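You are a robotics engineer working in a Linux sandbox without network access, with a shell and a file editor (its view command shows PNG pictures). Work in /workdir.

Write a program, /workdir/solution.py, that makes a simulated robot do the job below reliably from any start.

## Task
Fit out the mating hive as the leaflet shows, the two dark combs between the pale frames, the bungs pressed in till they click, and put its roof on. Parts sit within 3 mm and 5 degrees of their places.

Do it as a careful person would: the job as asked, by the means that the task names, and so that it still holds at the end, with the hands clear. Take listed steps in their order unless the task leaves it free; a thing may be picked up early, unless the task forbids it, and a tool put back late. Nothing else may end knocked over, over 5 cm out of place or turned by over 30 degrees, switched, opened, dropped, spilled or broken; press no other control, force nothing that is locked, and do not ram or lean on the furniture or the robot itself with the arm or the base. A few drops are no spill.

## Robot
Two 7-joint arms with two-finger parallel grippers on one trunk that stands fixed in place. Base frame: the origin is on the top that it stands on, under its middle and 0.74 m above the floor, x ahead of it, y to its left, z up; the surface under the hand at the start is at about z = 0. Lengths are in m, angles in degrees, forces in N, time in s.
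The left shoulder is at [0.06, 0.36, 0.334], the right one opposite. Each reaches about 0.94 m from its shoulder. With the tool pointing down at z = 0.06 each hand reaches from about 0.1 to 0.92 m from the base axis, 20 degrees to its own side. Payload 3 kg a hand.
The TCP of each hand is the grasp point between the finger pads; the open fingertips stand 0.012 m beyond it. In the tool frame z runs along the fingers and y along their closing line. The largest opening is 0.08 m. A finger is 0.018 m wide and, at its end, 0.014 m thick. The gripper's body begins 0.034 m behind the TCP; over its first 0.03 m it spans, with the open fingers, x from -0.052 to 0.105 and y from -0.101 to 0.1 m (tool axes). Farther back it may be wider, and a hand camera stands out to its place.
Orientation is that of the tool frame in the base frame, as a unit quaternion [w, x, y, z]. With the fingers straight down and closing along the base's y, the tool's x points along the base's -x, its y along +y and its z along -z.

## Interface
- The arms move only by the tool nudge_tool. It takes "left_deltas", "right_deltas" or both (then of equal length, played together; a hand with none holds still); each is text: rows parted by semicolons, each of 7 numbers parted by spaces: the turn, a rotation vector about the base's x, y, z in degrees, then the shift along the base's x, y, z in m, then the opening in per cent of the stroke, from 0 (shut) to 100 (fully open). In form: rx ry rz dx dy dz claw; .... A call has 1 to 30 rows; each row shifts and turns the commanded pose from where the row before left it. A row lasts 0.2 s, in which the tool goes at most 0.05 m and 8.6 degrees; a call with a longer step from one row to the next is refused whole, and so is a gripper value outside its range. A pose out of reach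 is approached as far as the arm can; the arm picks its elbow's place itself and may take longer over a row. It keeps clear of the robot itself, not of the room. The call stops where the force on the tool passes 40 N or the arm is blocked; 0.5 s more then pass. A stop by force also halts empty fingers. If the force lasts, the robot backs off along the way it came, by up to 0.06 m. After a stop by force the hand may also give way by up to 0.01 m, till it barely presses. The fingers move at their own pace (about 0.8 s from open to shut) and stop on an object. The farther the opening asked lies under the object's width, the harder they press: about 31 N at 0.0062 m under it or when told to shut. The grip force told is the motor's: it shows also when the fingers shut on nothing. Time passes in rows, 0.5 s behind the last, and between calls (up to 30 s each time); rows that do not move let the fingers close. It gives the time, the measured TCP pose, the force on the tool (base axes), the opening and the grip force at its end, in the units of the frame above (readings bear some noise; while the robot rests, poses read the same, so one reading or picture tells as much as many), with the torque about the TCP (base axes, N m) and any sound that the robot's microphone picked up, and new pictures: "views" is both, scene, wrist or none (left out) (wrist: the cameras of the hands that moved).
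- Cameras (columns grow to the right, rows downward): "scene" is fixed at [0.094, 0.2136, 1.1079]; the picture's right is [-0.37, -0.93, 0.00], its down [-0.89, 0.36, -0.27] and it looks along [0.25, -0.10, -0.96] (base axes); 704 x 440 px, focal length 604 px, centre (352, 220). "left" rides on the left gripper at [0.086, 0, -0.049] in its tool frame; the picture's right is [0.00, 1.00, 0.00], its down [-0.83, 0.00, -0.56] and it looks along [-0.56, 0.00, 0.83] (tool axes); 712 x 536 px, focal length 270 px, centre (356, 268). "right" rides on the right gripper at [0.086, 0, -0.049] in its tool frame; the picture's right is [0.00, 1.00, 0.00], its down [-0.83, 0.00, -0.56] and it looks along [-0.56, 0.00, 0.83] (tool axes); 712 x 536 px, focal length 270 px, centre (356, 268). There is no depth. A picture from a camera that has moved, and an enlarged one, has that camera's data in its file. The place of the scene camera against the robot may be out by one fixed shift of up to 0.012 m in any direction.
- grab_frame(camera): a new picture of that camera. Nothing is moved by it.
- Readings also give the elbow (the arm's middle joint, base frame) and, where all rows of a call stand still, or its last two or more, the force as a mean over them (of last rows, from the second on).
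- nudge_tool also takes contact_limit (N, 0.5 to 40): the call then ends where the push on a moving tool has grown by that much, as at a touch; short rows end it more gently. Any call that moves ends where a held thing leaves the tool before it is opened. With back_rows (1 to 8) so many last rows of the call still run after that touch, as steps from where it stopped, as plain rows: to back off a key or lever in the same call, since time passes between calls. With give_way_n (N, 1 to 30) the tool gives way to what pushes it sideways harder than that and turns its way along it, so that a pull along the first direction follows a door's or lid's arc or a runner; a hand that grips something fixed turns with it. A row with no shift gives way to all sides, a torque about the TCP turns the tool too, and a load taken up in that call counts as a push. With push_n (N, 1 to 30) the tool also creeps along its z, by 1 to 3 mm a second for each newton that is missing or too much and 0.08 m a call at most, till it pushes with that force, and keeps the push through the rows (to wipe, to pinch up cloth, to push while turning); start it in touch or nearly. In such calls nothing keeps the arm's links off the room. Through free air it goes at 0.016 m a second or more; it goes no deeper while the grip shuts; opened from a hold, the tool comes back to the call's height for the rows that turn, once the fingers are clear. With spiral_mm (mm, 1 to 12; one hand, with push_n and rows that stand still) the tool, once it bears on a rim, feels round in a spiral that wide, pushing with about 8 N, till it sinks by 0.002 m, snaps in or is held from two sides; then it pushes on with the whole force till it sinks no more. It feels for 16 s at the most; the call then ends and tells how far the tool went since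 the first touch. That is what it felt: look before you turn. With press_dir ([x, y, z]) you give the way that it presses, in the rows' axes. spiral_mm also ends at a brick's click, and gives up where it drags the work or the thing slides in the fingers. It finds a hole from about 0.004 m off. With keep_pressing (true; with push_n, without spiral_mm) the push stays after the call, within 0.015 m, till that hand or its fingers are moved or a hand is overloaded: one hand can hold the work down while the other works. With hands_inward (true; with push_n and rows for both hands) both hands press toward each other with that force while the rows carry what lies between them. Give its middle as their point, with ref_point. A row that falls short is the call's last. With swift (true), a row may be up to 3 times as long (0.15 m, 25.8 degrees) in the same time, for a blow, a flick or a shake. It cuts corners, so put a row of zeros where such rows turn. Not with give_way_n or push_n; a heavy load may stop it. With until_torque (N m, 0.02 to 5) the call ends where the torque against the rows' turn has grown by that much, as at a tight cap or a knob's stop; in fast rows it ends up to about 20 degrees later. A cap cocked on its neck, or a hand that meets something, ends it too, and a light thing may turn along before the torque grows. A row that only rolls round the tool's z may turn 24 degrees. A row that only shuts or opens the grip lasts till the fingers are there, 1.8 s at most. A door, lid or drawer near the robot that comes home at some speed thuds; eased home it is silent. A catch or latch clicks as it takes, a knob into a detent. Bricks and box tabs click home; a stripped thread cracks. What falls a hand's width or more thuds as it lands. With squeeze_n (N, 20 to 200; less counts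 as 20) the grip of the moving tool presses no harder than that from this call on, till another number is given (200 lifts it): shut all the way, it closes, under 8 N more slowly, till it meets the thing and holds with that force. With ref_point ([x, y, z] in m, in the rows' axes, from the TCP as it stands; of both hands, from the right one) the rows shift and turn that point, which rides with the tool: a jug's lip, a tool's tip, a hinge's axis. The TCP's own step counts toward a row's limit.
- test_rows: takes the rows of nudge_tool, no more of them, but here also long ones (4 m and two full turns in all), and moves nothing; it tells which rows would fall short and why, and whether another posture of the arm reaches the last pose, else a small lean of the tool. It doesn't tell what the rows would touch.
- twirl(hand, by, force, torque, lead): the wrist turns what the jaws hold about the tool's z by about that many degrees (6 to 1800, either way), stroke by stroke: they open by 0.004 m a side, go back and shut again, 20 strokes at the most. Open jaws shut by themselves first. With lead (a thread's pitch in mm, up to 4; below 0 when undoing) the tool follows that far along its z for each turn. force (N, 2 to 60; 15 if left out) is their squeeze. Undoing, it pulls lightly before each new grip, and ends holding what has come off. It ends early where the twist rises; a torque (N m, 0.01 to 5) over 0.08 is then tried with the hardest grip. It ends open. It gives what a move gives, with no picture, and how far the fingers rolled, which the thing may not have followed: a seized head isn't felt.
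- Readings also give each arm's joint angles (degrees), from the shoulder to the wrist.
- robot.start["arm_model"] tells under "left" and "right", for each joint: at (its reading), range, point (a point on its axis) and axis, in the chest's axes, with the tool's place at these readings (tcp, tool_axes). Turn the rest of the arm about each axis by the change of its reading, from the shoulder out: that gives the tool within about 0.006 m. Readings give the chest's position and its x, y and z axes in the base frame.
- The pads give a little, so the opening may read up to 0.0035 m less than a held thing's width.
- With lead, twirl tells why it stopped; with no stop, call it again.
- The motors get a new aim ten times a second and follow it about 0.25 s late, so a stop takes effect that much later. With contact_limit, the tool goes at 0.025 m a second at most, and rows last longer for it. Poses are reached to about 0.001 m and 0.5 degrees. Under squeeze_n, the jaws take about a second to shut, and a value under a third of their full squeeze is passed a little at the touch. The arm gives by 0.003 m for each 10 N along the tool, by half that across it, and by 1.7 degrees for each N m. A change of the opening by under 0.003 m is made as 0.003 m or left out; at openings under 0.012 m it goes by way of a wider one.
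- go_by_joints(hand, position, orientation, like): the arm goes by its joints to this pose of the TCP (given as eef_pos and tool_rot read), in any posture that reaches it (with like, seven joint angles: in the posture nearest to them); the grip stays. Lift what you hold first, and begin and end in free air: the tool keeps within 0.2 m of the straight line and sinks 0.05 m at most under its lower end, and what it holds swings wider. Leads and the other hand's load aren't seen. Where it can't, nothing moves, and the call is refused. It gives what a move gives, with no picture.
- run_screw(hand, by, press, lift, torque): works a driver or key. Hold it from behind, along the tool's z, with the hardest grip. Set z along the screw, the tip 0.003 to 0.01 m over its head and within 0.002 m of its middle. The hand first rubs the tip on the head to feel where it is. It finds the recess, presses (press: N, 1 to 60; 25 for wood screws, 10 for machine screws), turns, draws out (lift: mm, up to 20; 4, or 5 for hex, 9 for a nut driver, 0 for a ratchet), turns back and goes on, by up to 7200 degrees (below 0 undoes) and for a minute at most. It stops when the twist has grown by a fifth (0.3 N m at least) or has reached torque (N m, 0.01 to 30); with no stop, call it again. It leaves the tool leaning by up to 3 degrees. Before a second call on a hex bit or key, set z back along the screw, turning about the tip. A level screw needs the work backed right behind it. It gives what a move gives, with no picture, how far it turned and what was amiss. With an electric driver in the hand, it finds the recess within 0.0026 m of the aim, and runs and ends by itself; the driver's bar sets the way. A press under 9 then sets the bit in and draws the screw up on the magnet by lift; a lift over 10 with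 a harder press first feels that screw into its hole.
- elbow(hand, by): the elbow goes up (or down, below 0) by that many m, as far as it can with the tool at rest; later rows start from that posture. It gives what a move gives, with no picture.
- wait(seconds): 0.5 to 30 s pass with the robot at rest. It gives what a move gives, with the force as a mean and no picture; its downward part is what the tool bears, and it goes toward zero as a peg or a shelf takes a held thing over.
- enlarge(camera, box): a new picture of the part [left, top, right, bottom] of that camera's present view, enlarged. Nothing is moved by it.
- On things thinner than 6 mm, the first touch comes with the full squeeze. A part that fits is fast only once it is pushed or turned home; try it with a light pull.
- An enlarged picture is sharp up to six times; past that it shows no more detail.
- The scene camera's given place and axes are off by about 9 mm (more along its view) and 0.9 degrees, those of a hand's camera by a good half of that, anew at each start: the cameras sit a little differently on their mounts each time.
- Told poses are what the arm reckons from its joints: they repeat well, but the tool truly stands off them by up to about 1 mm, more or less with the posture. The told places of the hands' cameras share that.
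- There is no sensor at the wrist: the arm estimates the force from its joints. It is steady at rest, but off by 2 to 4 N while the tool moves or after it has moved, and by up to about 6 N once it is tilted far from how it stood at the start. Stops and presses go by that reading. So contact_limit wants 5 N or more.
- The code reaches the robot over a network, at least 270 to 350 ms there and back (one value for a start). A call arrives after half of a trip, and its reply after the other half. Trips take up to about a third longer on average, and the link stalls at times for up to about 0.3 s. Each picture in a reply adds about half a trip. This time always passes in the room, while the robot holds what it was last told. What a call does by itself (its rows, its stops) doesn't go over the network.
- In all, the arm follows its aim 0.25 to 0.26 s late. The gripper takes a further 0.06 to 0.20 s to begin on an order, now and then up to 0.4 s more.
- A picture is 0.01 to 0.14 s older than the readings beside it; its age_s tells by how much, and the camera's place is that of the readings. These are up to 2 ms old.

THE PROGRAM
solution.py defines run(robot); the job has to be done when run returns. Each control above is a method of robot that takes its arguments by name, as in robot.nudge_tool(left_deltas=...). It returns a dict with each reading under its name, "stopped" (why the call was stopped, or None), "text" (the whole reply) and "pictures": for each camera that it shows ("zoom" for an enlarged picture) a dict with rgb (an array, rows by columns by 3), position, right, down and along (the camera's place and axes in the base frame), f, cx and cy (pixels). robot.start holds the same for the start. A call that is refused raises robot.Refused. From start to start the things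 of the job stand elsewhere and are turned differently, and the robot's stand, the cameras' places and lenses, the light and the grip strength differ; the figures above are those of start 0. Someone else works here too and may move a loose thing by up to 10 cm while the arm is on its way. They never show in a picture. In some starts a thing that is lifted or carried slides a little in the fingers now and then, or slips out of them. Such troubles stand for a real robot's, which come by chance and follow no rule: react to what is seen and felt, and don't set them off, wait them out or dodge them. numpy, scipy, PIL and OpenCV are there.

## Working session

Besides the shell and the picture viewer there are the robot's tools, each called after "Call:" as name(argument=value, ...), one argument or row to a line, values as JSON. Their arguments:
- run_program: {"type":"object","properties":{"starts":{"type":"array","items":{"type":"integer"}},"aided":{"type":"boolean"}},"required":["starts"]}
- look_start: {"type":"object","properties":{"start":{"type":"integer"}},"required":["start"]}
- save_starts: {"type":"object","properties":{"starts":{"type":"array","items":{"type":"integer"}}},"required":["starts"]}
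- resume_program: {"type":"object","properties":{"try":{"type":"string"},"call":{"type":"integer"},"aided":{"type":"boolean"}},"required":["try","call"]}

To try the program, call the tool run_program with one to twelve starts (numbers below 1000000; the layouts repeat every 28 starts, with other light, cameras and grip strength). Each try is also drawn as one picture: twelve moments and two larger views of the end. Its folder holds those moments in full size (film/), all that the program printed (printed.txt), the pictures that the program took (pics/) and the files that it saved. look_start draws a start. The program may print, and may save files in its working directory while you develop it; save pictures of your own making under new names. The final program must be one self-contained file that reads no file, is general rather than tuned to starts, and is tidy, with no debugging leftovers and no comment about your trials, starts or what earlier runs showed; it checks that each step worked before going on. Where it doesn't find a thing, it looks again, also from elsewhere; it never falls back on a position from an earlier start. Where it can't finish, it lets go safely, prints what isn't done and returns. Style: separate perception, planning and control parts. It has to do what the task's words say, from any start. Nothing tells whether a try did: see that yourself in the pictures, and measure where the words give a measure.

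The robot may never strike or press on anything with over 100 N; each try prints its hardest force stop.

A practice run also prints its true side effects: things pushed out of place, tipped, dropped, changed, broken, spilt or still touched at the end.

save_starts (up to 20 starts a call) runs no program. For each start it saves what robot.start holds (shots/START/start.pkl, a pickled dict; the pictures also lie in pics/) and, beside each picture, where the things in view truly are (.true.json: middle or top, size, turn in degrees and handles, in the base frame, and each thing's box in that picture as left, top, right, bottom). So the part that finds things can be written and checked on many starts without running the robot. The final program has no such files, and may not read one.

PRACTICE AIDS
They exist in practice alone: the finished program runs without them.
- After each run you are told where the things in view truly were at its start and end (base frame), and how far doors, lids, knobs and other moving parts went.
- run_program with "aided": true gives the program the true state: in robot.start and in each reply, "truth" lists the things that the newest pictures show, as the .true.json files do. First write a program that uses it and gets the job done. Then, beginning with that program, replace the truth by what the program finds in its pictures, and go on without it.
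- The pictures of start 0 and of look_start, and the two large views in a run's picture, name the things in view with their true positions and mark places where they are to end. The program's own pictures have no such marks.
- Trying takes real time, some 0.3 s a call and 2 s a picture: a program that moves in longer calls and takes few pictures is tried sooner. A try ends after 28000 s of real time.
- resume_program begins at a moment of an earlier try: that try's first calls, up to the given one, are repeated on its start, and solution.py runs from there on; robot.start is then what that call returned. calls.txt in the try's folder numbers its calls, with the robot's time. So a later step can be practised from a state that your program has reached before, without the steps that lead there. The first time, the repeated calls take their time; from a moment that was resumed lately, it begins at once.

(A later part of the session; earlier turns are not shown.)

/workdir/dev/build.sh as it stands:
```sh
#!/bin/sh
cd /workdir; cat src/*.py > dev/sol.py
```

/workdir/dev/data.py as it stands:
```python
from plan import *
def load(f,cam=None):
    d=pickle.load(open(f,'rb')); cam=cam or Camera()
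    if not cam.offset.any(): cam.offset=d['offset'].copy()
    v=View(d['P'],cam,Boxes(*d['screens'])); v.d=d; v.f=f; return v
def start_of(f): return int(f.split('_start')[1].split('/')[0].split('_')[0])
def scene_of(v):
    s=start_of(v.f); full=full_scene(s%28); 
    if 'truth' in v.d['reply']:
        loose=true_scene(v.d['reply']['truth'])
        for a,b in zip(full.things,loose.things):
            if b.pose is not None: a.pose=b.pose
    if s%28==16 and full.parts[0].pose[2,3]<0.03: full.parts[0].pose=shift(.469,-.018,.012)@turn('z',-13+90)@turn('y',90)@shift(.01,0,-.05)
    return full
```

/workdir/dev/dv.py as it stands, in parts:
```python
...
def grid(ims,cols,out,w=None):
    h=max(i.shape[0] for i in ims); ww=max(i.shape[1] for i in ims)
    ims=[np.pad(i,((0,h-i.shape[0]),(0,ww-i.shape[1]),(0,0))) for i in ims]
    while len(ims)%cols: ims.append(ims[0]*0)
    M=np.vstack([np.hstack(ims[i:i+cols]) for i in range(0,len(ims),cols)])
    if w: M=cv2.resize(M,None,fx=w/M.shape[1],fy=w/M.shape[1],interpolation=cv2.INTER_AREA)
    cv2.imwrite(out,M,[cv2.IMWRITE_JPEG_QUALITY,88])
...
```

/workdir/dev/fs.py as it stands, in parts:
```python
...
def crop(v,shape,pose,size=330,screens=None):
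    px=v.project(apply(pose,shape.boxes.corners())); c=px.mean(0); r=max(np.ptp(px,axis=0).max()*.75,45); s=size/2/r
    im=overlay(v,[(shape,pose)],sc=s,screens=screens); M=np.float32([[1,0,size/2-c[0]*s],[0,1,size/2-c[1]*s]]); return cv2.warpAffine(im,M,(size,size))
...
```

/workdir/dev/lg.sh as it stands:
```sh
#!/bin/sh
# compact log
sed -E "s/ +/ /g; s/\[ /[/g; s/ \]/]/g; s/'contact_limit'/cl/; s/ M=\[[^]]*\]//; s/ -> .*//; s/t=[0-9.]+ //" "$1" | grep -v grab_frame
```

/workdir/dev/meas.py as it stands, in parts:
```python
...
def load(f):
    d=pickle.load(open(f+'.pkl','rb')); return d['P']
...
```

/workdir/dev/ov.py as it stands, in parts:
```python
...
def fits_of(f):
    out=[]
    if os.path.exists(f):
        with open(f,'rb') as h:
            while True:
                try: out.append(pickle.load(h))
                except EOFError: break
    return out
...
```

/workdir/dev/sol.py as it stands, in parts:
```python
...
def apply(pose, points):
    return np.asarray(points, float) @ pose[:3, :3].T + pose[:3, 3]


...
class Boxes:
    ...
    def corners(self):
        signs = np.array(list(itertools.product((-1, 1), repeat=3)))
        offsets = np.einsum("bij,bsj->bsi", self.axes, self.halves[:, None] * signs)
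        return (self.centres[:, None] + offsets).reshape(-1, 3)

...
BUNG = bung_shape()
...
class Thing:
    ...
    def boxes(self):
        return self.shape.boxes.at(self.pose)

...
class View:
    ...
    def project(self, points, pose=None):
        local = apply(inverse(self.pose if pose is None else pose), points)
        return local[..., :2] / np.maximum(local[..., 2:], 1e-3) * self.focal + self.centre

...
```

```bash
cd /workdir; sh dev/lg.sh runs/028_start182/log.txt | cut -c1-190 | awk '/==== feeder/,0' | head -120; cat runs/028_start182/printed.txt | tail -30
```

```text
==== feeder (after call 103)
PLAN relay feeder left cost 1.7 tilt -0 (0, 0, 100) w63 4.3s
STEP take
#104 nudge l n=1 p=[276.2 -92.6 270.] F=[-0.2 0.6 -1.] w=79.8 
#105 go_by l n=1 p=[449.6 39.9 270.5] F=[0.6 0.8 -0.6] w=79.8 ['LIKE [40. -3. -0. 132. -0. 51. -131.] GOT [46. -3. -6. 132. -0. 51. -130.]']
 fit FEEDER s=3 sup=0.97 n=248 d=[1.14 -0.04 0.17] r=[-0. -0.2 -0.04]
#107 nudge l n=5 p=[450.1 39.6 141.2] F=[0.3 -0.1 1.6] w=79.8 
 fit FEEDER s=3 sup=0.96 n=294 d=[-0.65 0.08 -0.39] r=[-0.14 -0.05 -0.04]
#109 nudge l n=13 {cl: 6.0} p=[450.7 41. 95.] F=[-1.3 -0.2 1.6] w=79.8 
#110 nudge l n=1 p=[450.6 41. 95.2] F=[-0.1 -0.5 1.4] w=62.9 
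#111 nudge l n=4 p=[450.1 41.2 124.7] F=[-0.4 -0.1 -1.9] w=62.9 
#112 nudge l n=1 p=[450.3 41.2 140.5] F=[0.3 -0.4 -2.5] w=62.9 
#113 nudge l n=5 p=[450.1 40.9 270.3] F=[0. -0.2 0.2] w=22.9 stopped in row 5 (left hand): the held thing left the tool ['heard: thud']
#114 nudge l n=1 p=[450. 41.1 270.1] F=[0.3 -0.2 0.] w=79.2 
PRINT feeder: the feeder slipped out of the left hand
STEP look_round
#115 go_by l n=1 p=[477.9 39.8 461.8] F=[-0.3 1.2 -2.8] w=79.2 
#117 go_by l n=1 p=[394.9 155. 336.1] F=[1.8 -0.4 1.] w=79.2 
#119 go_by l n=1 p=[478.3 81.6 288.9] F=[-0.2 -0.1 -0.5] w=79.2 
#121 go_by l n=1 p=[414.6 5.4 289.] F=[0.9 1.4 0.8] w=79.2 ['LIKE [49. -5. -7. 131. 14. 55. 79.] GOT [40. -4. 2. 131. 15. 55. 78.]']
 best FEEDER sup=0.00 col=0.00 n=0 [0. 0. 0.] [0. 0. 0.] 1.0s
 free FEEDER sup=0.95 col=0.09 n=931 [370.7 147.4 61.9] [-93.12 10.82 -110.4] mid [420.07 129.67 59.13] 2.5s
PLAN relay feeder left cost 4.1 tilt -55 (0, 0, 100) w12 2.2s
STEP take
#123 nudge l n=1 p=[414.6 5.4 288.9] F=[0.9 1.1 0.7] w=32.2 
#124 go_by l n=1 p=[488.3 97.7 269.7] F=[1.9 -0.7 2.5] w=32.2 
 fit FEEDER s=3 sup=1.00 n=120 d=[0.04 -0.97 -0.35] r=[-0.14 -0.15 0.3]
#126 nudge l n=6 p=[488.1 97.9 91.7] F=[1.1 -0.2 2.6] w=32.2 
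 fit FEEDER s=3 sup=0.98 n=120 d=[0.03 0.69 -0.23] r=[-0.12 0.24 0.15]
#128 nudge l n=12 {cl: 6.0} p=[464.2 113.5 57.] F=[2.7 0.1 3.4] w=32.2 
#129 nudge l n=1 p=[464.1 113.4 56.9] F=[2.7 0. 3.4] w=0.0 
#130 nudge l n=1 p=[464.1 113.4 56.9] F=[2.8 -0.1 3.2] w=31.9 
PRINT feeder: the left hand missed the feeder
#131 nudge l n=4 p=[479.6 102.8 80.] F=[1.1 -0.6 2.] w=31.9 
#132 nudge l n=1 p=[487.4 98. 91.6] F=[0.7 0.3 2.9] w=31.9 
#133 nudge l n=6 p=[487.4 98.3 270.3] F=[0.9 0.3 2.1] w=31.9 
PLAN relay feeder right cost 6.5 tilt -48 (0, 0, 100) w12 2.8s
STEP take
#134 nudge r n=1 p=[379.9 -498. 413.6] F=[0.1 -0.4 -1.3] w=31.6 
#135 go_by l n=1 p=[379.6 402.6 413.5] F=[0.4 -0.2 0.] w=31.9 
#136 go_by r n=1 p=[492.1 97.1 270.1] F=[-1. 0.5 0.4] w=31.6 
 fit FEEDER s=3 sup=0.20 n=121 d=[-1.31 -0.13 0.56] r=[-0.05 0.38 -0.08]
 best FEEDER sup=0.00 col=0.00 n=0 [0. 0. 0.] [0. 0. 0.] 0.3s
 best BUNG sup=0.55 col=0.39 n=40 [514.5 130.6 -0.] [0. -0. 1.15] 0.0s
 changes ['first bung']
PRINT feeder: the first bung is not where it was
STEP look_round
#138 go_by r n=1 p=[379.9 -498.1 413.8] F=[0.9 0.2 0.6] w=31.6 
#139 go_by l n=1 p=[409.3 140.4 382.6] F=[0.3 0.5 1.5] w=31.9 
#141 go_by l n=1 p=[355.2 171.7 354.] F=[0.8 -0.2 1.6] w=31.9 
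#143 go_by l n=1 p=[442.9 173.6 288.9] F=[0.1 -0.3 0.8] w=31.9 
#145 go_by l n=1 p=[388.6 90.4 288.9] F=[1.1 0. 0.3] w=31.9 
 best FEEDER sup=0.00 col=0.00 n=0 [0. 0. 0.] [0. 0. 0.] 1.8s
 free FEEDER sup=0.90 col=0.09 n=986 [312.8 151. 29.9] [72.63 0.16 89.78] mid [362.91 150.85 45.57] 2.6s
STEP look_round
#147 go_by l n=1 p=[333.8 181. 382.5] F=[2.7 0.2 1.9] w=31.9 
#149 go_by l n=1 p=[268.6 199.1 354.1] F=[1.1 -0.9 1.9] w=31.9 
#151 go_by l n=1 p=[377.6 259.3 353.8] F=[0.3 -0.6 -1.2] w=31.9 
#153 go_by l n=1 p=[299.5 129.3 354.2] F=[1.9 -0.5 1.5] w=31.9 
 best BUNG sup=0.85 col=0.67 n=101 [308.7 193.7 -0.1] [-0. 0.01 23.95] 0.2s
 free BUNG sup=0.78 col=0.03 n=140 [303.5 192.9 32.1] [-147.1 -0.88 -75.48] mid [309.63 194.3 22.49] 2.1s
PLAN relay feeder right cost 6.0 tilt 43 (-65, 0, 100) w3 3.0s
STEP take
#155 nudge r n=1 p=[379.9 -498.1 413.8] F=[0.2 -0.2 0.4] w=18.6 
#156 go_by l n=1 p=[380. 402.3 413.6] F=[1.1 -1.6 0.5] w=31.9 
#157 go_by r n=1 p=[430.6 86.3 269.9] F=[-0.4 0.1 -0.1] w=18.6 
 fit FEEDER s=3 sup=0.67 n=302 d=[0.16 -0.69 -1.04] r=[-0.54 0.05 0.22]
 best FEEDER sup=0.54 col=0.71 n=252 [382.3 151.4 0.2] [0.02 0.08 89.36] 0.3s
#159 nudge r n=6 p=[429.5 85.8 104.6] F=[0.7 1. -0.1] w=18.6 
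 fit FEEDER s=3 sup=0.54 n=214 d=[1.19 0.02 -1.12] r=[0.91 -0.71 0.24]
 best FEEDER sup=0.50 col=0.50 n=190 [387.5 151.8 -1.] [0.02 0.06 88.87] 0.4s
PRINT feeder: the feeder is not where it was
#161 nudge r n=4 p=[428.9 85.8 134.2] F=[-0.8 0.5 -1.] w=18.6 
#162 nudge r n=5 p=[429. 85.1 270.1] F=[-0.2 1.2 0.2] w=18.6 
STEP look_round
#163 go_by r n=1 p=[380.3 -498.2 413.6] F=[0.9 -0.1 0.2] w=18.6 
#164 go_by l n=1 p=[352.2 161.5 382.8] F=[0. -0.4 2.4] w=31.9 
#166 go_by l n=1 p=[299.5 195. 354.3] F=[0.8 0.2 2.] w=31.9 
#168 go_by l n=1 p=[387.2 194.7 288.9] F=[-0.2 -0.5 -0.7] w=31.9 
#170 go_by l n=1 p=[329.7 112.8 288.7] F=[1.4 0.5 2.4] w=31.9 
 best FEEDER sup=0.00 col=0.00 n=0 [0. 0. 0.] [0. 0. 0.] 1.3s
 free FEEDER sup=0.89 col=0.09 n=802 [312.7 150.9 29.9] [73. 0.32 89.71] mid [362.9 150.71 45.25] 2.3s
PLAN relay feeder left cost 6.1 tilt 43 (-65, 0, 100) w3 2.2s
STEP take
#172 nudge l n=1 p=[329.7 112.9 288.7] F=[1.3 0.5 2.4] w=19.1 
#173 go_by l n=1 p=[430.3 85.6 269.6] F=[0.2 0.1 3.2] w=19.1 
 fit FEEDER s=3 sup=0.71 n=308 d=[-0.02 -1.33 -0.21] r=[-1.06 -0.22 0.38]
 best FEEDER sup=0.53 col=0.68 n=268 [382.8 150.6 0.2] [0.13 -0.15 89.11] 0.3s
#175 nudge l n=6 p=[430.1 85.5 104.5] F=[1.2 -0.4 3.9] w=19.1 
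 fit FEEDER s=3 sup=0.47 n=208 d=[2.16 -1.04 -2.84] r=[0.49 -0.29 -0.36]
 best FEEDER sup=0.00 col=0.00 n=0 [0. 0. 0.] [0. 0. 0.] 0.3s
PRINT feeder: the feeder is not where it was
#177 nudge l n=4 p=[429.7 85.6 134.7] F=[0.9 -0.6 1.1] w=19.1 
#178 nudge l n=5 p=[429.4 85.7 269.9] F=[2.1 -0.4 2.2] w=19.1 
STEP look_round
#179 go_by l n=1 p=[390.5 150. 461.9] F=[0.5 0.1 -2.4] w=19.1 
#181 go_by l n=1 p=[324.8 216.4 354.] F=[0.8 -0.1 2.4] w=19.1 
#183 go_by l n=1 p=[387.9 193.5 288.7] F=[-0.4 0.1 -0.4] w=19.1 
#185 go_by l n=1 p=[330.5 112.4 289.4] F=[-0.3 0.4 1.1] w=19.1 
 best FEEDER sup=0.00 col=0.00 n=0 [0. 0. 0.] [0. 0. 0.] 1.2s
 free FEEDER sup=0.99 col=0.09 n=649 [413.1 150.4 60.5] [-106.91 0.04 89.72] mid [362.91 150.66 45.24] 2.2s
PRINT feeder: there is no way to take the feeder to its seat
STEP look_round
#187 go_by l n=1 p=[351.4 141.1 383.1] F=[0.9 -1.1 0.4] w=19.1 
#189 go_by l n=1 p=[287.3 164.8 354.2] F=[0.7 0.3 1.1] w=19.1 
#191 go_by l n=1 p=[388.1 193.5 289.2] F=[-1.8 -0.8 0.7] w=19.1 
#193 go_by l n=1 p=[330.7 112.8 289.2] F=[1.2 0.8 0.] w=19.1 
 best FEEDER sup=0.00 col=0.00 n=0 [0. 0. 0.] [0. 0. 0.] 1.3s
 free FEEDER sup=0.95 col=0.09 n=772 [312.6 150.4 30.] [-73.17 -0.2 -90.12] mid [362.87 150.31 45.24] 2.5s
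PLAN relay feeder left cost 7.2 tilt -35 (65, 0, 100) w3 2.6s
STEP take
#195 nudge l n=1 p=[330.7 112.8 289.2] F=[1.3 0.6 0.2] w=19.1 
#196 go_by l n=1 p=[435.9 85.6 270.2] F=[1. -1. 3.3] w=19.1 
 fit FEEDER s=3 sup=0.84 n=298 d=[-0.14 0.26 -0.27] r=[0.57 0.06 0.02]
#198 nudge l n=6 p=[435.5 85. 100.5] F=[0.9 -0.5 4.2] w=19.1 
 fit FEEDER s=3 sup=0.77 n=277 d=[-0.52 0.35 -0.32] r=[-0.23 -0.01 0.04]
 best FEEDER sup=0.00 col=0.00 n=0 [0. 0. 0.] [0. 0. 0.] 0.5s
#200 nudge l n=12 {cl: 6.0} p=[407.1 86.6 65.1] F=[2.1 -1. 4.5] w=19.1 
#201 nudge l n=1 p=[407. 86.5 64.9] F=[1.8 -1.3 4.5] w=0.0 
#202 nudge l n=1 p=[407. 86.5 64.9] F=[1.8 -1.1 4.4] w=19.1 
feeder: the feeder slipped out of the left hand
feeder: the left hand missed the feeder
feeder: the first bung is not where it was
feeder: the feeder is not where it was
feeder: the feeder is not where it was
feeder: there is no way to take the feeder to its seat
feeder: the left hand missed the feeder
feeder: the first bung is not where it was
feeder: there is no way to take the feeder to its seat
feeder: there is no way to take the feeder to its seat
Stopped: the feeder could not be fitted.
Not done: feeder, first comb, second comb, first pale frame, second pale frame, crown board, first bung, second bung, roof.
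```

```bash
cd /workdir/dev; cat ov.py fs.py mont.py pm.py; sh build.sh; python3 ov.py 028_start182 125 127 158 197
```

```text
# usage: ov.py RUN n1 n2 ... -> /tmp/m.jpg with the last fit(s) of each view drawn
from data import *
import sol
def fits_of(f):
    out=[]
    if os.path.exists(f):
        with open(f,'rb') as h:
            while True:
                try: out.append(pickle.load(h))
                except EOFError: break
    return out
if __name__=='__main__':
    run=sys.argv[1]; ims=[]
    for n in sys.argv[2:]:
        f=f'/workdir/runs/{run}/v{int(n):03d}'; v=load(f+'.pkl'); last={x[0]:x for x in fits_of(f+'.fits')}
        im=overlay(v,[(getattr(sol,k),x[2]) for k,x in last.items()],sc=1.0); cv2.putText(im,n,(5,20),0,.7,(0,255,255),2); ims.append(im)
    grid(ims,2 if len(ims)<5 else 3,'/tmp/m.jpg',w=1400 if len(ims)>1 else None)
# FreeSearch on saved views: fs.py RUN 'part' x y n1 n2 ...
from data import *
def scene_from(v):
    sc=Scene()
    for t in sc.things: t.pose=v.d['poses'][t.name]
    sc.centre=sc.hive.pose[:3,3]*[1,1,0]; return sc
def crop(v,shape,pose,size=330,screens=None):
    px=v.project(apply(pose,shape.boxes.corners())); c=px.mean(0); r=max(np.ptp(px,axis=0).max()*.75,45); s=size/2/r
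    im=overlay(v,[(shape,pose)],sc=s,screens=screens); M=np.float32([[1,0,size/2-c[0]*s],[0,1,size/2-c[1]*s]]); return cv2.warpAffine(im,M,(size,size))
def run_case(run,name,xy,ns,k=4):
    cams={}; views=[]
    for n in ns:
        f=f'/workdir/runs/{run}/v{int(n):03d}.pkl'; key=pickle.load(open(f,'rb'))['offset'].tobytes(); views.append(load(f,cams.setdefault(key,Camera())))
    sc=scene_from(views[0]); th=next(t for t in sc.things if t.name==name); th.pose=None
    t0=time.time(); S=FreeSearch(th,views,sc); t1=time.time(); xy=np.array(xy)
    fit=S.best(xy-.22,xy+.22,[sc.hive.pose@p.seat for p in sc.parts],Watch.LOOSE[0])
    print(run,name,f'sup {fit.support:.2f} n {fit.count} col {fit.colour:.3f}',show(fit.pose),f'{t1-t0:.1f}+{time.time()-t1:.1f}s',flush=True)
    near=sorted(views,key=lambda v:np.linalg.norm(v.eye-fit.pose[:3,3]))[:k]
    return [crop(v,th.shape,fit.pose,screens=S.screens) for v in near]
if __name__=='__main__':
    grid(run_case(sys.argv[1],sys.argv[2],list(map(float,sys.argv[3:5])),sys.argv[5:]),4,'/tmp/m.jpg')
import sys
from PIL import Image, ImageDraw
import os
out=sys.argv[1]; cols=int(sys.argv[2]); sc=float(sys.argv[3]); fs=sys.argv[4:]
ims=[Image.open(f).convert('RGB') for f in fs]
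w=int(712*sc); h=int(536*sc)
M=Image.new('RGB',(w*cols,h*((len(ims)+cols-1)//cols)))
for i,im in enumerate(ims):
    k=min(w/im.width,h/im.height)
    im=im.resize((int(im.width*k),int(im.height*k)),Image.LANCZOS)
    ImageDraw.Draw(im).text((3,3),'/'.join(fs[i].split('/')[-2:]),fill=(255,255,0))
    M.paste(im,(w*(i%cols),h*(i//cols)))
M.save(out,quality=90)
import sys,pickle,cv2,numpy as np
from dv import grid
out,cols,w=sys.argv[1],int(sys.argv[2]),int(sys.argv[3])
ims=[]
for f in sys.argv[4:]:
    im=pickle.load(open(f,'rb'))['P']['rgb'][...,::-1].copy()
    cv2.putText(im,'/'.join(f.split('/')[-2:]),(3,14),0,0.45,(0,255,255),1); ims.append(im)
grid(ims,cols,out,w)
```

View /tmp/m.jpg

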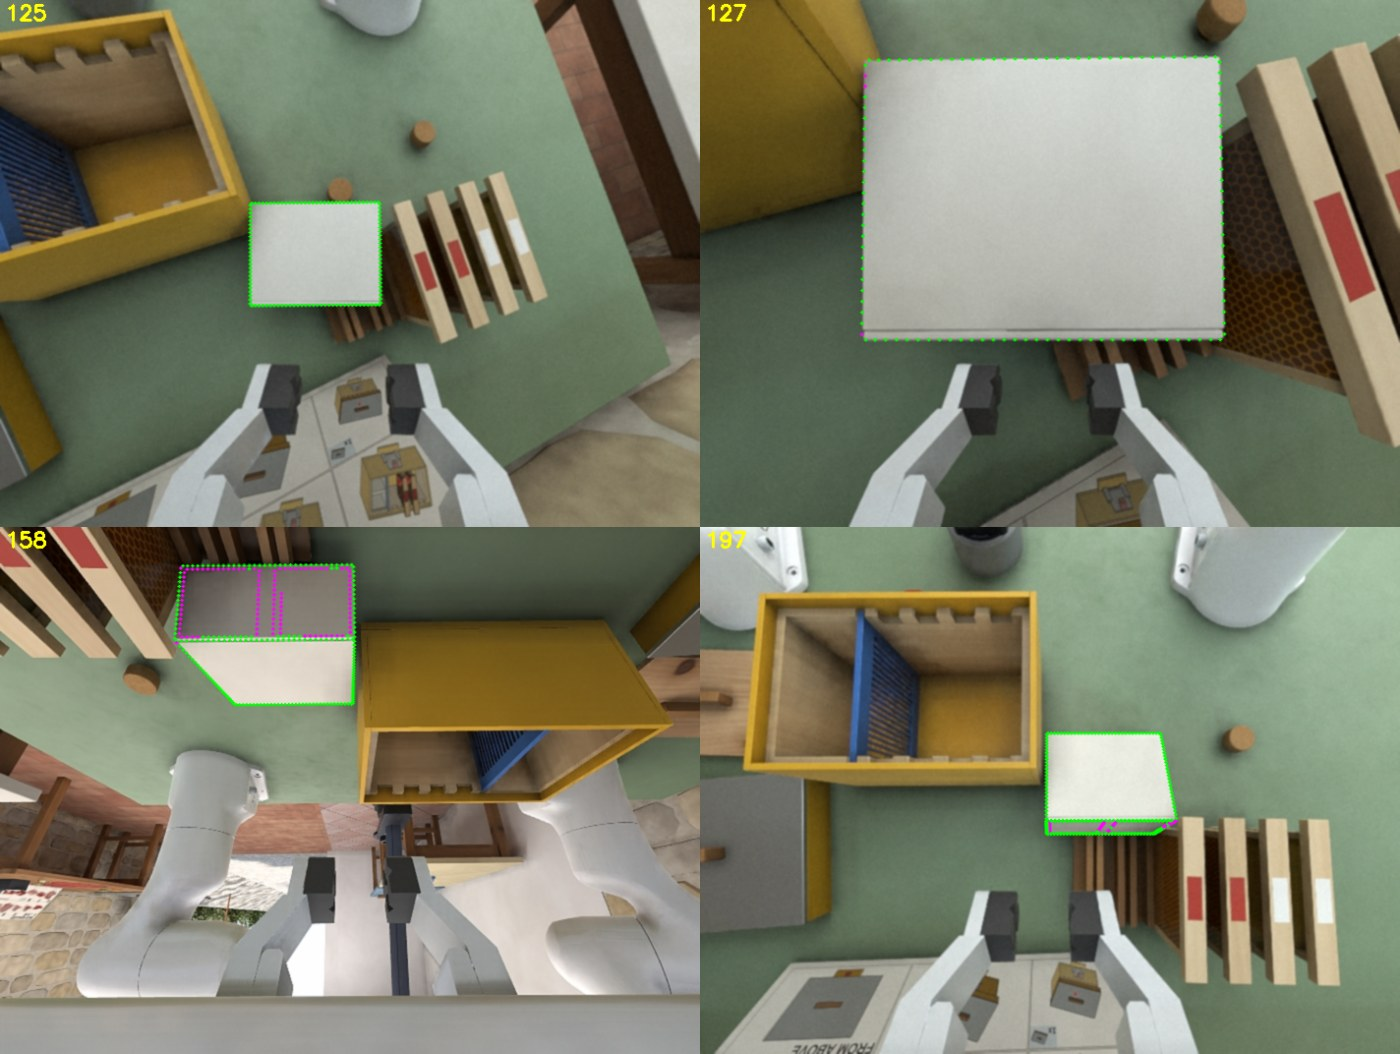

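```bash
cd /workdir; grep -H "slipped" runs/02[0168]_*/printed.txt | sed 's/runs\///; s/\/printed.txt//' | cut -c1-100; for r in 183 191; do echo "== $r"; sh dev/lg.sh runs/028_start$r/log.txt | cut -c1-170 | awk '/==== gate/,0' | grep -v "^ fit" | grep -B9 -A14 "slipped" | head -40; done
```

```text
020_start57:roof: the roof slipped out of the right hand
021_start111:gate: the gate slipped out of the left hand
021_start88:crown board: the crown board slipped out of the right hand
021_start92:feeder: the feeder slipped out of the right hand
021_start98:feeder: the feeder slipped out of the right hand
026_start121:gate: the gate slipped out of the left hand
026_start124:first comb: the first comb slipped out of the left hand
026_start126:gate: the gate slipped out of the left hand
026_start134:excluder: the excluder slipped out of the left hand
026_start135:gate: the gate slipped out of the right hand
028_start174:gate: the gate slipped out of the right hand
028_start177:crown board: the crown board slipped out of the right hand
028_start182:feeder: the feeder slipped out of the left hand
028_start183:gate: the gate slipped out of the left hand
028_start191:excluder: the excluder slipped out of the left hand
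== 183
#45 nudge r n=2 p=[500.1 -268.3 377.8] F=[-0.7 0.7 -0.1] w=80.0 
STEP insert
#46 go_by r n=1 p=[388.6 -729.8 382.3] F=[1.3 1.2 0.2] w=80.0 
#47 go_by l n=1 p=[549.8 -68.6 391.4] F=[1.5 0.7 -1.4] w=18.1 
#48 go_by l n=1 p=[219.8 42. 266.4] F=[2. -1.1 -0.6] w=18.1 
#49 go_by l n=1 p=[169.4 -58.4 216.2] F=[1.1 1.2 -1.4] w=18.1 
#51 nudge l n=1 p=[170.4 -56.4 217.] F=[1.2 0.7 -1.1] w=18.1 
#52 nudge l n=7 p=[170.4 -248.5 181.4] F=[0.2 1.1 0.1] w=0.0 stopped in row 7 (left hand): the held thing left the tool 
#53 nudge l n=1 p=[170.5 -248.4 181.4] F=[0.1 0.8 0.2] w=39.9 
PRINT gate: the gate slipped out of the left hand
#54 nudge l n=4 p=[170.9 -218.7 186.3] F=[0.2 -0.9 -1.6] w=39.9 
#55 nudge l n=6 p=[170.4 -57.2 215.4] F=[0.8 -0.7 -1.2] w=39.9 
STEP look_round
#56 go_by l n=1 p=[379.7 360.1 414.2] F=[0.6 -1.7 -1.7] w=39.9 
#57 go_by r n=1 p=[214.6 -217.1 460.6] F=[0.1 0.1 0.3] w=80.0 
#59 go_by r n=1 p=[191.1 -120.7 336.7] F=[-1.1 0.5 0.] w=80.0 
#61 go_by r n=1 p=[311.8 -254.7 336.7] F=[-0.1 0.3 0.3] w=80.0 
 best GATE sup=0.83 col=0.68 n=255 [80.5 -248. 1.9] [0.03 -75.97 179.54] 0.7s
 free GATE sup=0.97 col=0.05 n=308 [78.4 -247.3 4.4] [-8.63 82.4 -10.51] mid [127.98 -248.83 10.98] 1.8s
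PRINT gate: there is no way to take the gate to its seat
STEP look_round
#63 go_by r n=1 p=[380.2 -705.6 413.7] F=[-1. 0.8 -0.7] w=80.0 
#64 go_by l n=1 p=[170.2 -248.6 461.1] F=[0.7 0.1 0.1] w=39.9 
#66 REFUSED go_by_joints was refused: it found no way there; nothing moved
== 191
#82 nudge l n=4 p=[517.5 35.8 157.6] F=[-1.2 -0.8 -1.4] w=19.4 
#84 nudge l n=12 {cl: 6.0} p=[517.6 35.7 112.3] F=[-1.8 -1.2 -0.9] w=19.4 
#85 nudge l n=1 p=[517.6 35.7 112.4] F=[-1.7 -1.3 -0.9] w=6.1 
#86 nudge l n=4 p=[517.6 35.8 142.2] F=[-0.6 -0.2 -1.8] w=6.1 
#87 nudge l n=1 p=[517.6 35.4 156.9] F=[0.4 -0.6 -2.2] w=6.1 
#88 nudge l n=4 p=[517.2 35.6 269.7] F=[-1.8 -1.4 -0.6] w=6.1 
STEP insert
#89 go_by l n=1 p=[532.3 -178.4 349.8] F=[-3.7 -3.2 -0.7] w=0.0 stopped (left hand): the held thing left the tool ['heard: thud', 'LIKE [58. 44. 2. 45. 3. 77. -117.] GOT 
#90 nudge l n=1 p=[535.9 -174. 350.7] F=[-1.4 -1.5 -1.4] w=20.2 
PRINT excluder: the excluder slipped out of the left hand
STEP look_round
#91 go_by l n=1 p=[379.7 360. 414.2] F=[-1.2 -1. -1.8] w=20.2 
#92 go_by r n=1 p=[506.2 -184.2 462.6] F=[0.5 1.3 -0.2] w=79.9 ['LIKE [-2. 1. 21. 96. 7. 106. 19.] GOT [-8. 1. 26. 96. 8. 106. 19.]']
#94 go_by r n=1 p=[458.9 -176.8 354.7] F=[0.1 -0.5 0.] w=79.9 
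#96 go_by r n=1 p=[513.7 -137.3 289.8] F=[-0.2 0. 0.5] w=79.9 ['LIKE [29. -4. -6. 130. 14. 55. 79.] GOT [24. -4. -1. 130. 14. 56. 79.]']
#98 go_by r n=1 p=[547.3 -231.3 289.8] F=[0.3 0.3 -0.3] w=79.9 
 best EXCLUDER sup=0.00 col=0.00 n=0 [0. 0. 0.] [0. 0. 0.] 1.2s
 free EXCLUDER sup=0.99 col=0.20 n=682 [561.1 -329.6 2.9] [89.48 -0.13 -170.94] mid [552.23 -274.35 3.44] 2.6s
PRINT excluder: there is no way to take the excluder to its seat
STEP look_round
#100 go_by r n=1 p=[552. -289.1 384.1] F=[1.1 -0.4 1.] w=79.9 
#102 go_by r n=1 p=[447.3 -347.3 337.3] F=[2.2 0.1 0.9] w=79.9 
#104 go_by r n=1 p=[540.1 -225.8 290.3] F=[0.6 0.1 0.7] w=79.9 
#106 go_by r n=1 p=[556.5 -324.1 289.6] F=[0.2 0.2 0.5] w=79.9 
```

```bash
cd /workdir; sh dev/lg.sh runs/028_start184/log.txt | cut -c1-150 | awk '/==== first bung/,/==== roof/' | head -150; ls runs/028_start184 | tail -30 | tr '\n' ' '
```

```text
==== first bung (after call 301)
PLAN fit first bung right cost 4.5 tilt -15 (0, 0, 15) w34 2.6s
STEP take
#302 nudge r n=1 p=[380. -455.1 414.] F=[1. -0.9 -0.6] w=50.0 
#303 go_by l n=1 p=[440.2 646.4 476.5] F=[0.7 -2.3 -0.8] w=79.8 
#304 go_by r n=1 p=[538.9 -83.6 397.9] F=[1.5 -0.3 -0.1] w=50.0 
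#305 go_by r n=1 p=[264.6 353.1 269.6] F=[0.9 -0.2 -0.7] w=50.0 
 fit BUNG s=3 sup=0.96 n=55 d=[0.15 0.23 -0.03] r=[0. -0.01 -0.05]
#307 nudge r n=7 p=[264.7 352.6 68.8] F=[1.9 -0.5 -1.4] w=50.0 
 fit BUNG s=3 sup=0.74 n=67 d=[-0.66 0.78 -0.41] r=[-0.02 -0.02 0.04]
 best BUNG sup=0.74 col=0.82 n=66 [263.9 353.8 -0.] [-0.01 -0.02 -1.53] 0.0s
#309 nudge r n=12 {cl: 6.0} p=[264.2 353.1 23.5] F=[1.2 0.5 -1.8] w=50.0 
#310 nudge r n=1 p=[264.3 353.1 23.4] F=[1.4 0.2 -2.9] w=32.0 
#311 nudge r n=4 p=[263.7 353.2 53.5] F=[0.1 1.1 -0.9] w=32.0 
#312 nudge r n=1 p=[263.5 352.8 68.7] F=[1.2 -0.6 -0.8] w=32.0 
#313 nudge r n=7 p=[263.7 352.5 269.6] F=[1.9 0.3 -0.9] w=32.0 
STEP insert
#314 go_by l n=1 p=[379.9 444.6 413.7] F=[0.1 -0.7 1.] w=79.8 
#315 go_by r n=1 p=[325.9 -75.1 270.2] F=[1.9 -0.5 -0.4] w=32.0 
 fit BUNG s=2 sup=0.66 n=51 d=[-0.39 0.63 0.45] r=[-0.3 -0.05 -0.]
 fit BUNG s=8 sup=0.41 n=50 d=[3.83 -7.08 3.12] r=[-8.72 -4.96 -0.]
 fit BUNG s=14 sup=0.42 n=69 d=[10.89 -19.86 14.39] r=[10.44 7.06 0.12]
 fit CROWN s=1.5 sup=0.88 n=164 d=[0.99 -0.88 1.75] r=[0.08 0.04 -0.01]
#317 nudge r n=1 p=[328.1 -76.4 270.9] F=[0.3 -0.7 -1.5] w=32.0 
#318 nudge r n=7 p=[327.9 -76.2 173.2] F=[1.3 0. 0.4] w=32.0 
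 fit BUNG s=2 sup=0.73 n=50 d=[-0.28 0.33 0.36] r=[0.07 0.15 0.]
 fit BUNG s=8 sup=0.72 n=50 d=[-0.37 0.44 0.34] r=[-0.02 0.28 0.]
 fit BUNG s=14 sup=0.33 n=69 d=[11.73 -18.13 13.95] r=[12.18 6.75 -0.2]
 fit CROWN s=1.5 sup=0.84 n=176 d=[0.68 -1.09 2.46] r=[0.03 0. -0.04]
#320 nudge r n=12 {cl: 8.0} p=[327.5 -76.8 155.3] F=[0.7 -0.5 -0.9] w=32.0 stopped in row 12 (right hand): TOUCH 
#321 nudge r n=3 p=[328.2 -76.4 174.4] F=[1. 0.8 -1.] w=32.0 
 fit BUNG s=2 sup=0.71 n=50 d=[0.06 -0.17 -0.44] r=[-0.14 0.07 -0.]
 fit BUNG s=8 sup=0.68 n=50 d=[0.04 -0.2 -0.44] r=[-0.22 0.17 -0.]
 fit BUNG s=14 sup=0.66 n=50 d=[0.07 -0.2 -0.43] r=[-0.43 0.4 -0.02]
 fit CROWN s=1.5 sup=0.84 n=151 d=[0.75 -1.04 2.35] r=[0.02 0.01 -0.02]
#323 nudge r n=12 {cl: 8.0} p=[327.2 -76.9 154.8] F=[0.4 0.9 -0.9] w=32.0 stopped in row 12 (right hand): TOUCH 
#324 nudge r n=3 p=[327.4 -77. 174.2] F=[0.1 -1.3 -1.] w=32.0 
 fit BUNG s=2 sup=0.68 n=50 d=[0.08 -0.11 0.08] r=[-0.02 0.04 -0.]
 fit BUNG s=8 sup=0.68 n=50 d=[0.09 -0.15 0.1] r=[-0.07 0.1 -0.]
 fit BUNG s=14 sup=0.64 n=50 d=[0.09 -0.16 0.1] r=[-0.2 0.25 -0.01]
 fit CROWN s=1.5 sup=0.85 n=152 d=[0.78 -1.06 2.29] r=[0.02 0.01 -0.01]
#326 nudge r n=12 {cl: 8.0} p=[326.8 -76.2 152.4] F=[-1.4 -1.5 -0.3] w=32.0 
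#327 nudge r n=2 {cl: 8.0} p=[327.1 -75.9 150.6] F=[-0.9 -2.2 0.1] w=32.0 stopped in row 2 (right hand): TOUCH 
STEP press_home
#328 nudge r n=9 {cl: 24.0} p=[326.7 -75.6 149.8] F=[-2.9 -2.2 0.7] w=32.0 stopped in row 7 (right hand): TOUCH ['heard: snap']
#329 nudge r n=1 p=[327.8 -76.3 149.6] F=[0.2 -1.3 -0.1] w=37.0 
#330 nudge r n=3 p=[327.5 -76.2 173.] F=[1.2 -0.5 -1.3] w=37.0 
#331 nudge r n=4 p=[327.6 -76.6 270.5] F=[0.6 -0.3 -1.] w=37.0 
#332 nudge r n=1 p=[327.6 -76.3 270.2] F=[0.7 -0.3 -0.8] w=80.0 
STEP sits_right
 fit CROWN s=1.5 sup=0.88 n=155 d=[1.41 -0.64 2.02] r=[0.07 0.01 -0.18]
 fit BUNG s=1.5 sup=0.98 n=56 d=[1.11 -1.36 -1.04] r=[-0.08 -0.1 0.01]
==== second bung (after call 333)
PLAN fit second bung right cost 1.2 tilt 0 (0, 0, 15) w34 1.5s
STEP take
#334 nudge r n=1 p=[327.6 -76.3 270.2] F=[0.7 -0.3 -0.8] w=50.0 
#335 go_by r n=1 p=[372.7 230.4 270.1] F=[0.5 -0.8 -0.6] w=50.0 
 fit BUNG s=3 sup=0.95 n=55 d=[0.45 0.34 -0.13] r=[-0.01 0. -0.02]
#337 nudge r n=7 p=[373.8 230.2 66.7] F=[0.1 0.3 -0.3] w=50.0 
 fit BUNG s=3 sup=0.87 n=60 d=[-0.39 -0.67 -0.24] r=[0. -0.02 0.05]
#339 nudge r n=12 {cl: 6.0} p=[373. 229.9 20.7] F=[0.3 0.3 0.] w=50.0 
#340 nudge r n=1 p=[373. 230. 20.8] F=[0.7 -0.8 -0.1] w=32.0 
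#341 nudge r n=4 p=[372.5 229.8 50.3] F=[1.2 -0.3 -1.1] w=32.0 
#342 nudge r n=1 p=[372.1 229.9 65.7] F=[1.3 1. -1.8] w=32.0 
#343 nudge r n=7 p=[372.4 229.8 269.1] F=[0.9 0.6 0.] w=32.0 
STEP insert
#344 go_by r n=1 p=[326. 75.3 270.1] F=[1.3 -0.4 -1.6] w=32.0 ['LIKE [57. -2. 1. 131. 0. 51. -61.] GOT [50. -2. 8. 131. 0. 51. -62.]']
 fit BUNG s=2 sup=0.48 n=46 d=[-0.48 -1.09 0.] r=[1.44 -0.87 0.]
 fit BUNG s=8 sup=0.57 n=47 d=[-2.44 -3.54 -1.54] r=[-1.16 0.79 -0.01]
 fit BUNG s=14 sup=0.58 n=47 d=[-2.53 -3.38 -1.49] r=[-1.14 0.64 0.]
 fit CROWN s=1.5 sup=0.90 n=135 d=[0.91 -0.13 1.53] r=[-0.01 0.04 -0.2]
#346 nudge r n=1 p=[328.6 71.5 272.2] F=[0.8 0.7 -0.5] w=32.0 
#347 nudge r n=7 p=[328.9 71.7 172.5] F=[1.2 0.1 0.] w=32.0 
 fit BUNG s=2 sup=0.54 n=46 d=[0.04 -0.01 0.42] r=[-0.9 0.53 0.]
 fit BUNG s=8 sup=0.62 n=47 d=[0.26 0.56 0.73] r=[-0.47 0.42 -0.]
 fit BUNG s=14 sup=0.60 n=47 d=[0.46 1.49 1.2] r=[0.3 0.5 -0.03]
 fit CROWN s=1.5 sup=0.69 n=90 d=[1.14 0.13 2.31] r=[0.02 0.05 -0.13]
 fit CROWN s=6 sup=0.69 n=89 d=[1.13 0.04 2.36] r=[0.04 0.04 -0.3]
#349 nudge r n=12 {cl: 8.0} p=[328.4 72.9 153.4] F=[0.4 -0.1 0.6] w=32.0 stopped in row 12 (right hand): TOUCH 
#350 nudge r n=3 p=[328.2 72.5 174.] F=[0.3 0.5 -1.9] w=32.0 
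 fit BUNG s=2 sup=0.58 n=46 d=[0.39 0.67 -0.2] r=[0.46 -0.23 0.]
 fit BUNG s=8 sup=0.65 n=47 d=[-1.12 -1.71 -1.48] r=[-1.81 1.06 -0.02]
 fit BUNG s=14 sup=0.66 n=46 d=[0.4 0.72 -0.11] r=[1.17 0.2 0.07]
 fit CROWN s=1.5 sup=0.67 n=97 d=[1.06 0.03 2.03] r=[0.01 0.05 -0.16]
 fit CROWN s=6 sup=0.69 n=94 d=[1.04 -0.06 2.07] r=[0.04 0.04 -0.31]
#352 nudge r n=13 {cl: 8.0} p=[329. 71.8 153.4] F=[-0.4 -0.3 4.] w=32.0 
#353 nudge r n=2 {cl: 8.0} p=[329.2 72.3 153.5] F=[0.7 -0.5 0.5] w=32.0 stopped in row 2 (right hand): TOUCH 
#354 nudge r n=3 p=[329.2 71.6 175.7] F=[0.2 -1.2 -0.4] w=32.0 
 fit BUNG s=2 sup=0.59 n=47 d=[0.06 0.02 -0.11] r=[-0.11 0.06 0.]
 fit BUNG s=8 sup=0.63 n=47 d=[2.05 3.61 2.] r=[3.16 -1.77 0.02]
 fit BUNG s=14 sup=0.63 n=47 d=[2.09 3.7 2.05] r=[3.26 -1.76 0.03]
 fit CROWN s=1.5 sup=0.69 n=91 d=[1.12 0.11 1.96] r=[0.01 0.05 -0.14]
 fit CROWN s=6 sup=0.70 n=90 d=[1.11 -0. 2.02] r=[0.04 0.04 -0.3]
#356 nudge r n=12 {cl: 8.0} p=[330. 71.4 153.6] F=[0.9 -1.4 0.4] w=32.0 stopped in row 12 (right hand): TOUCH 
STEP press_home
#357 nudge r n=9 {cl: 24.0} p=[330.4 71.9 153.3] F=[0.2 -0.7 0.3] w=32.0 stopped in row 9 (right hand): TOUCH 
#358 nudge r n=13 {cl: 38.0} p=[331.3 74.3 152.1] F=[1.4 -1.7 -0.5] w=32.5 stopped in row 13 (right hand): TOUCH 
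#359 nudge r n=1 p=[331.4 74.3 152.] F=[1.8 -1.5 -2.2] w=36.5 
STEP press_with_fingertips
#360 nudge r n=2 p=[331.6 81. 181.7] F=[1.1 -1. -1.2] w=36.5 
#361 nudge r n=1 p=[331.6 81. 181.8] F=[1.1 -1. -1.1] w=34.5 
#362 nudge r n=6 {cl: 6.0} p=[331.9 80.9 159.5] F=[1.5 -0.6 0.7] w=34.5 
STEP press_home
#363 nudge r n=10 {cl: 24.0} p=[332. 81.2 155.4] F=[1.9 -0.9 -0.3] w=34.0 stopped in row 10 (right hand): TOUCH 
#364 nudge r n=13 {cl: 38.0} p=[333.6 83.7 154.9] F=[1.8 -6.8 34.6] w=33.8 
PRINT second bung: the second bung doesn't click
#365 nudge r n=4 p=[331.2 81. 167.5] F=[1.4 0.4 -1.6] w=34.0 
#366 nudge r n=1 p=[331.2 80.9 170.7] F=[1.3 -0.4 -1.8] w=34.0 
#367 nudge r n=4 p=[331.3 80.1 270.2] F=[1.1 -1.3 -1.2] w=34.0 
PLAN fit second bung right cost 1.0 tilt 1 (0, 0, 15) w34 1.8s
STEP take
#368 nudge r n=1 p=[331.3 80.4 269.9] F=[1.1 -1.2 -1.] w=50.0 ['heard: thud']
#369 go_by r n=1 p=[330.4 78.1 270.7] F=[0.5 -1.1 0.2] w=50.0 ['LIKE [55. -1. 3. 130. 0. 51. -2.] GOT [51. -1. 7. 130. 0. 51. -2.]']
 fit BUNG s=3 sup=0.20 n=55 d=[0.54 1.35 -0.27] r=[-0.03 0. -0.01]
 best BUNG sup=0.00 col=0.00 n=0 [0. 0. 0.] [0. 0. 0.] 0.0s
PRINT second bung: the second bung is not where it was
STEP look_round
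#371 go_by r n=1 p=[379.3 -455.7 414.] F=[0.3 1.4 -0.6] w=50.0 
#372 go_by l n=1 p=[373.2 79. 460.9] F=[-0.1 -1.5 -0.9] w=79.8 
#374 go_by l n=1 p=[277.4 133.4 354.] F=[0.5 -0.8 -1.6] w=79.8 
#376 go_by l n=1 p=[363.3 115.2 289.1] F=[-0.2 -0.8 0.9] w=79.8 
#378 go_by l n=1 p=[290.9 46.4 289.3] F=[0.5 -0.3 0.9] w=79.8 
 best BUNG sup=0.00 col=0.00 n=0 [0. 0. 0.] [0. 0. 0.] 0.1s
 free BUNG sup=0.77 col=0.21 n=397 [369.6 21.5 156.6] [-178.34 -4.87 -96.66] mid [369.82 20.51 145.16] 2.5s
PLAN fit second bung left cost 1.5 tilt 0 (0, 0, 15) w34 MEET 7.7s
STEP take
#380 nudge l n=1 p=[290.8 46.4 289.2] F=[0.5 -0.4 0.7] w=49.8 
#381 go_by l n=1 p=[370.8 24.3 269.8] F=[0.3 -1.3 0.8] w=49.8 
 fit BUNG s=3 sup=0.66 n=106 d=[-0.4 0.4 0.29] r=[0.12 0.01 0.03]
 best BUNG sup=0.00 col=0.00 n=0 [0. 0. 0.] [0. 0. 0.] 0.0s
PRINT second bung: the second bung is not where it was
STEP look_round
#383 go_by l n=1 p=[355.3 21.4 383.1] F=[-0.3 -1.8 -2.9] w=49.8 
#385 go_by l n=1 p=[299.8 50. 354.2] F=[0.6 -0.5 0.2] w=49.8 
#387 go_by l n=1 p=[403.8 56.5 289.7] F=[0.6 0.3 1.7] w=49.8 
#389 go_by l n=1 p=[329.5 -10. 289.8] F=[-0.3 -1.9 -0.2] w=49.8 
 best BUNG sup=0.00 col=0.00 n=0 [0. 0. 0.] [0. 0. 0.] 0.1s
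 free BUNG sup=0.83 col=0.27 n=423 [369.7 21. 156.7] [179.94 2.24 90.71] mid [369.73 20.59 145.2] 2.2s
PLAN fit second bung left cost 1.2 tilt 0 (0, 0, 15) w34 MEET 7.3s
STEP take
#391 nudge l n=1 p=[329.5 -10. 289.7] F=[-0.1 -1.9 -0.4] w=49.8 
#392 go_by l n=1 p=[370.6 22. 269.6] F=[0.8 -0.8 1.3] w=49.8 
 fit BUNG s=3 sup=0.67 n=105 d=[-0.34 0.1 1.13] r=[0.06 0.24 0.02]
 best BUNG sup=0.00 col=0.00 n=0 [0. 0. 0.] [0. 0. 0.] 0.0s
PRINT second bung: the second bung is not where it was
STEP look_round
#394 go_by l n=1 p=[355.1 20.6 383.5] F=[-0.5 -0.6 -2.3] w=49.8 ['LIKE [46. -8. -4. 119. 16. 88. 39.] GOT [41. -8. 1. 118. 16. 88. 39.]']
#396 go_by l n=1 p=[299.7 50.1 353.8] F=[1.5 -0.9 1.] w=49.8 
#398 go_by l n=1 p=[404.1 57.2 289.1] F=[0.9 0.8 -1.2] w=49.8 
#400 go_by l n=1 p=[329.6 -10. 289.7] F=[-0.5 -3. 1.6] w=49.8 ['LIKE [42. -12. 8. 139. 17. 55. 77.] GOT [38. -12. 12. 139. 18. 55. 76.]']
v351.fits v351.pkl v355.fits v355.pkl v370.fits v382.fits v393.fits v404.fits v415.fits v427.fits v440.fits v442.fits v457.fits v469.fits v481.fits v483.fits v498.fits v500.fits v508.fits v511.fits v513.fits v522.fits v525.fits v533.fits v537.fits v540.fits v542.fits v549.fits v552.fits v560.fits 
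```

```bash
cd /workdir/dev; cat dv.py | head -40; cat > /tmp/b1.py <<'E'
from fs import *
from ov import fits_of
ims=[]
for run,n in (('028_start184',319),('028_start184',345),('028_start184',348),('028_start184',308)):
    f=f'/workdir/runs/{run}/v{n:03d}'; v=load(f+'.pkl'); x=[x for x in fits_of(f+'.fits') if x[0]=='BUNG'][0]
    ims.append(crop(v,BUNG,x[2],450))
    px=v.project(apply(x[2],BUNG.boxes.corners())); c=px.mean(0); r=max(np.ptp(px,axis=0).max()*.75,45); s=450/2/r
    M=np.float32([[s,0,225-c[0]*s],[0,s,225-c[1]*s]]); ims.append(cv2.warpAffine(v.d['P']['rgb'][...,::-1].copy(),M,(450,450)))
grid(ims,4,'/tmp/m.jpg',w=1500)
E
PYTHONPATH=. python3 /tmp/b1.py; ls /workdir/runs/028_start184/pics 2>/dev/null | head -3;  ls /workdir/runs/028_start184/*.pkl | tail -5
```

```text
import pickle,time,json,glob,os
from sol import *
np.set_printoptions(precision=4,suppress=True,linewidth=200)
def toolpose(r,h):
    q=r[h+'_tool_rot']; T=shift(*r[h+'_eef_pos']); T[:3,:3]=Rotation.from_quat([q[1],q[2],q[3],q[0]]).as_matrix(); return T
def oldview(f,h,cam):
    d=pickle.load(open(f+'.pkl','rb')); r=d['last']
    return View(d['P'],cam,hand_boxes(r[h+'_grip_width']).at(toolpose(r,h)))
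def overlay(view,items,sc=1.5,screens=None):
    im=cv2.resize(view.image.clip(0,255).astype(np.uint8),None,fx=sc,fy=sc,interpolation=cv2.INTER_CUBIC)[...,::-1].copy()
    for shape,pose in items:
        t=trace(view,shape,pose,screens or Boxes.of([]),0.003)
        if t is None: continue
        o,s=t.peaks(np.zeros(len(t.pixels)),1.0)
        for p,oo,ss in zip(t.pixels,o,s):
            u=((p+.5)*sc-.5)*16
            cv2.circle(im,(int(u[0]),int(u[1])),18,(0,255,0) if abs(oo)<1.3 and ss>.2 else (255,0,255),-1,cv2.LINE_AA,4)
    return im
def grid(ims,cols,out,w=None):
    h=max(i.shape[0] for i in ims); ww=max(i.shape[1] for i in ims)
    ims=[np.pad(i,((0,h-i.shape[0]),(0,ww-i.shape[1]),(0,0))) for i in ims]
    while len(ims)%cols: ims.append(ims[0]*0)
    M=np.vstack([np.hstack(ims[i:i+cols]) for i in range(0,len(ims),cols)])
    if w: M=cv2.resize(M,None,fx=w/M.shape[1],fy=w/M.shape[1],interpolation=cv2.INTER_AREA)
    cv2.imwrite(out,M,[cv2.IMWRITE_JPEG_QUALITY,88])
def show(T):
    return f"{(T[:3,3]*1000).round(1)} {Rotation.from_matrix(T[:3,:3]).as_euler('xyz',degrees=True).round(2)}"
/workdir/runs/028_start184/v325.pkl
/workdir/runs/028_start184/v345.pkl
/workdir/runs/028_start184/v348.pkl
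/workdir/runs/028_start184/v351.pkl
/workdir/runs/028_start184/v355.pklTraceback (most recent call last):
  File "/tmp/b1.py", line 1, in <module>
    from fs import *
  File "/workdir/dev/fs.py", line 2, in <module>
    from data import *
  File "/workdir/dev/data.py", line 1, in <module>
    from plan import *
  File "/workdir/dev/plan.py", line 2, in <module>
    from dv import *
  File "/workdir/dev/dv.py", line 2, in <module>
    from sol import *
  File "/workdir/dev/sol.py", line 12, in <module>
    import cv2
ModuleNotFoundError: No module named 'cv2'
```

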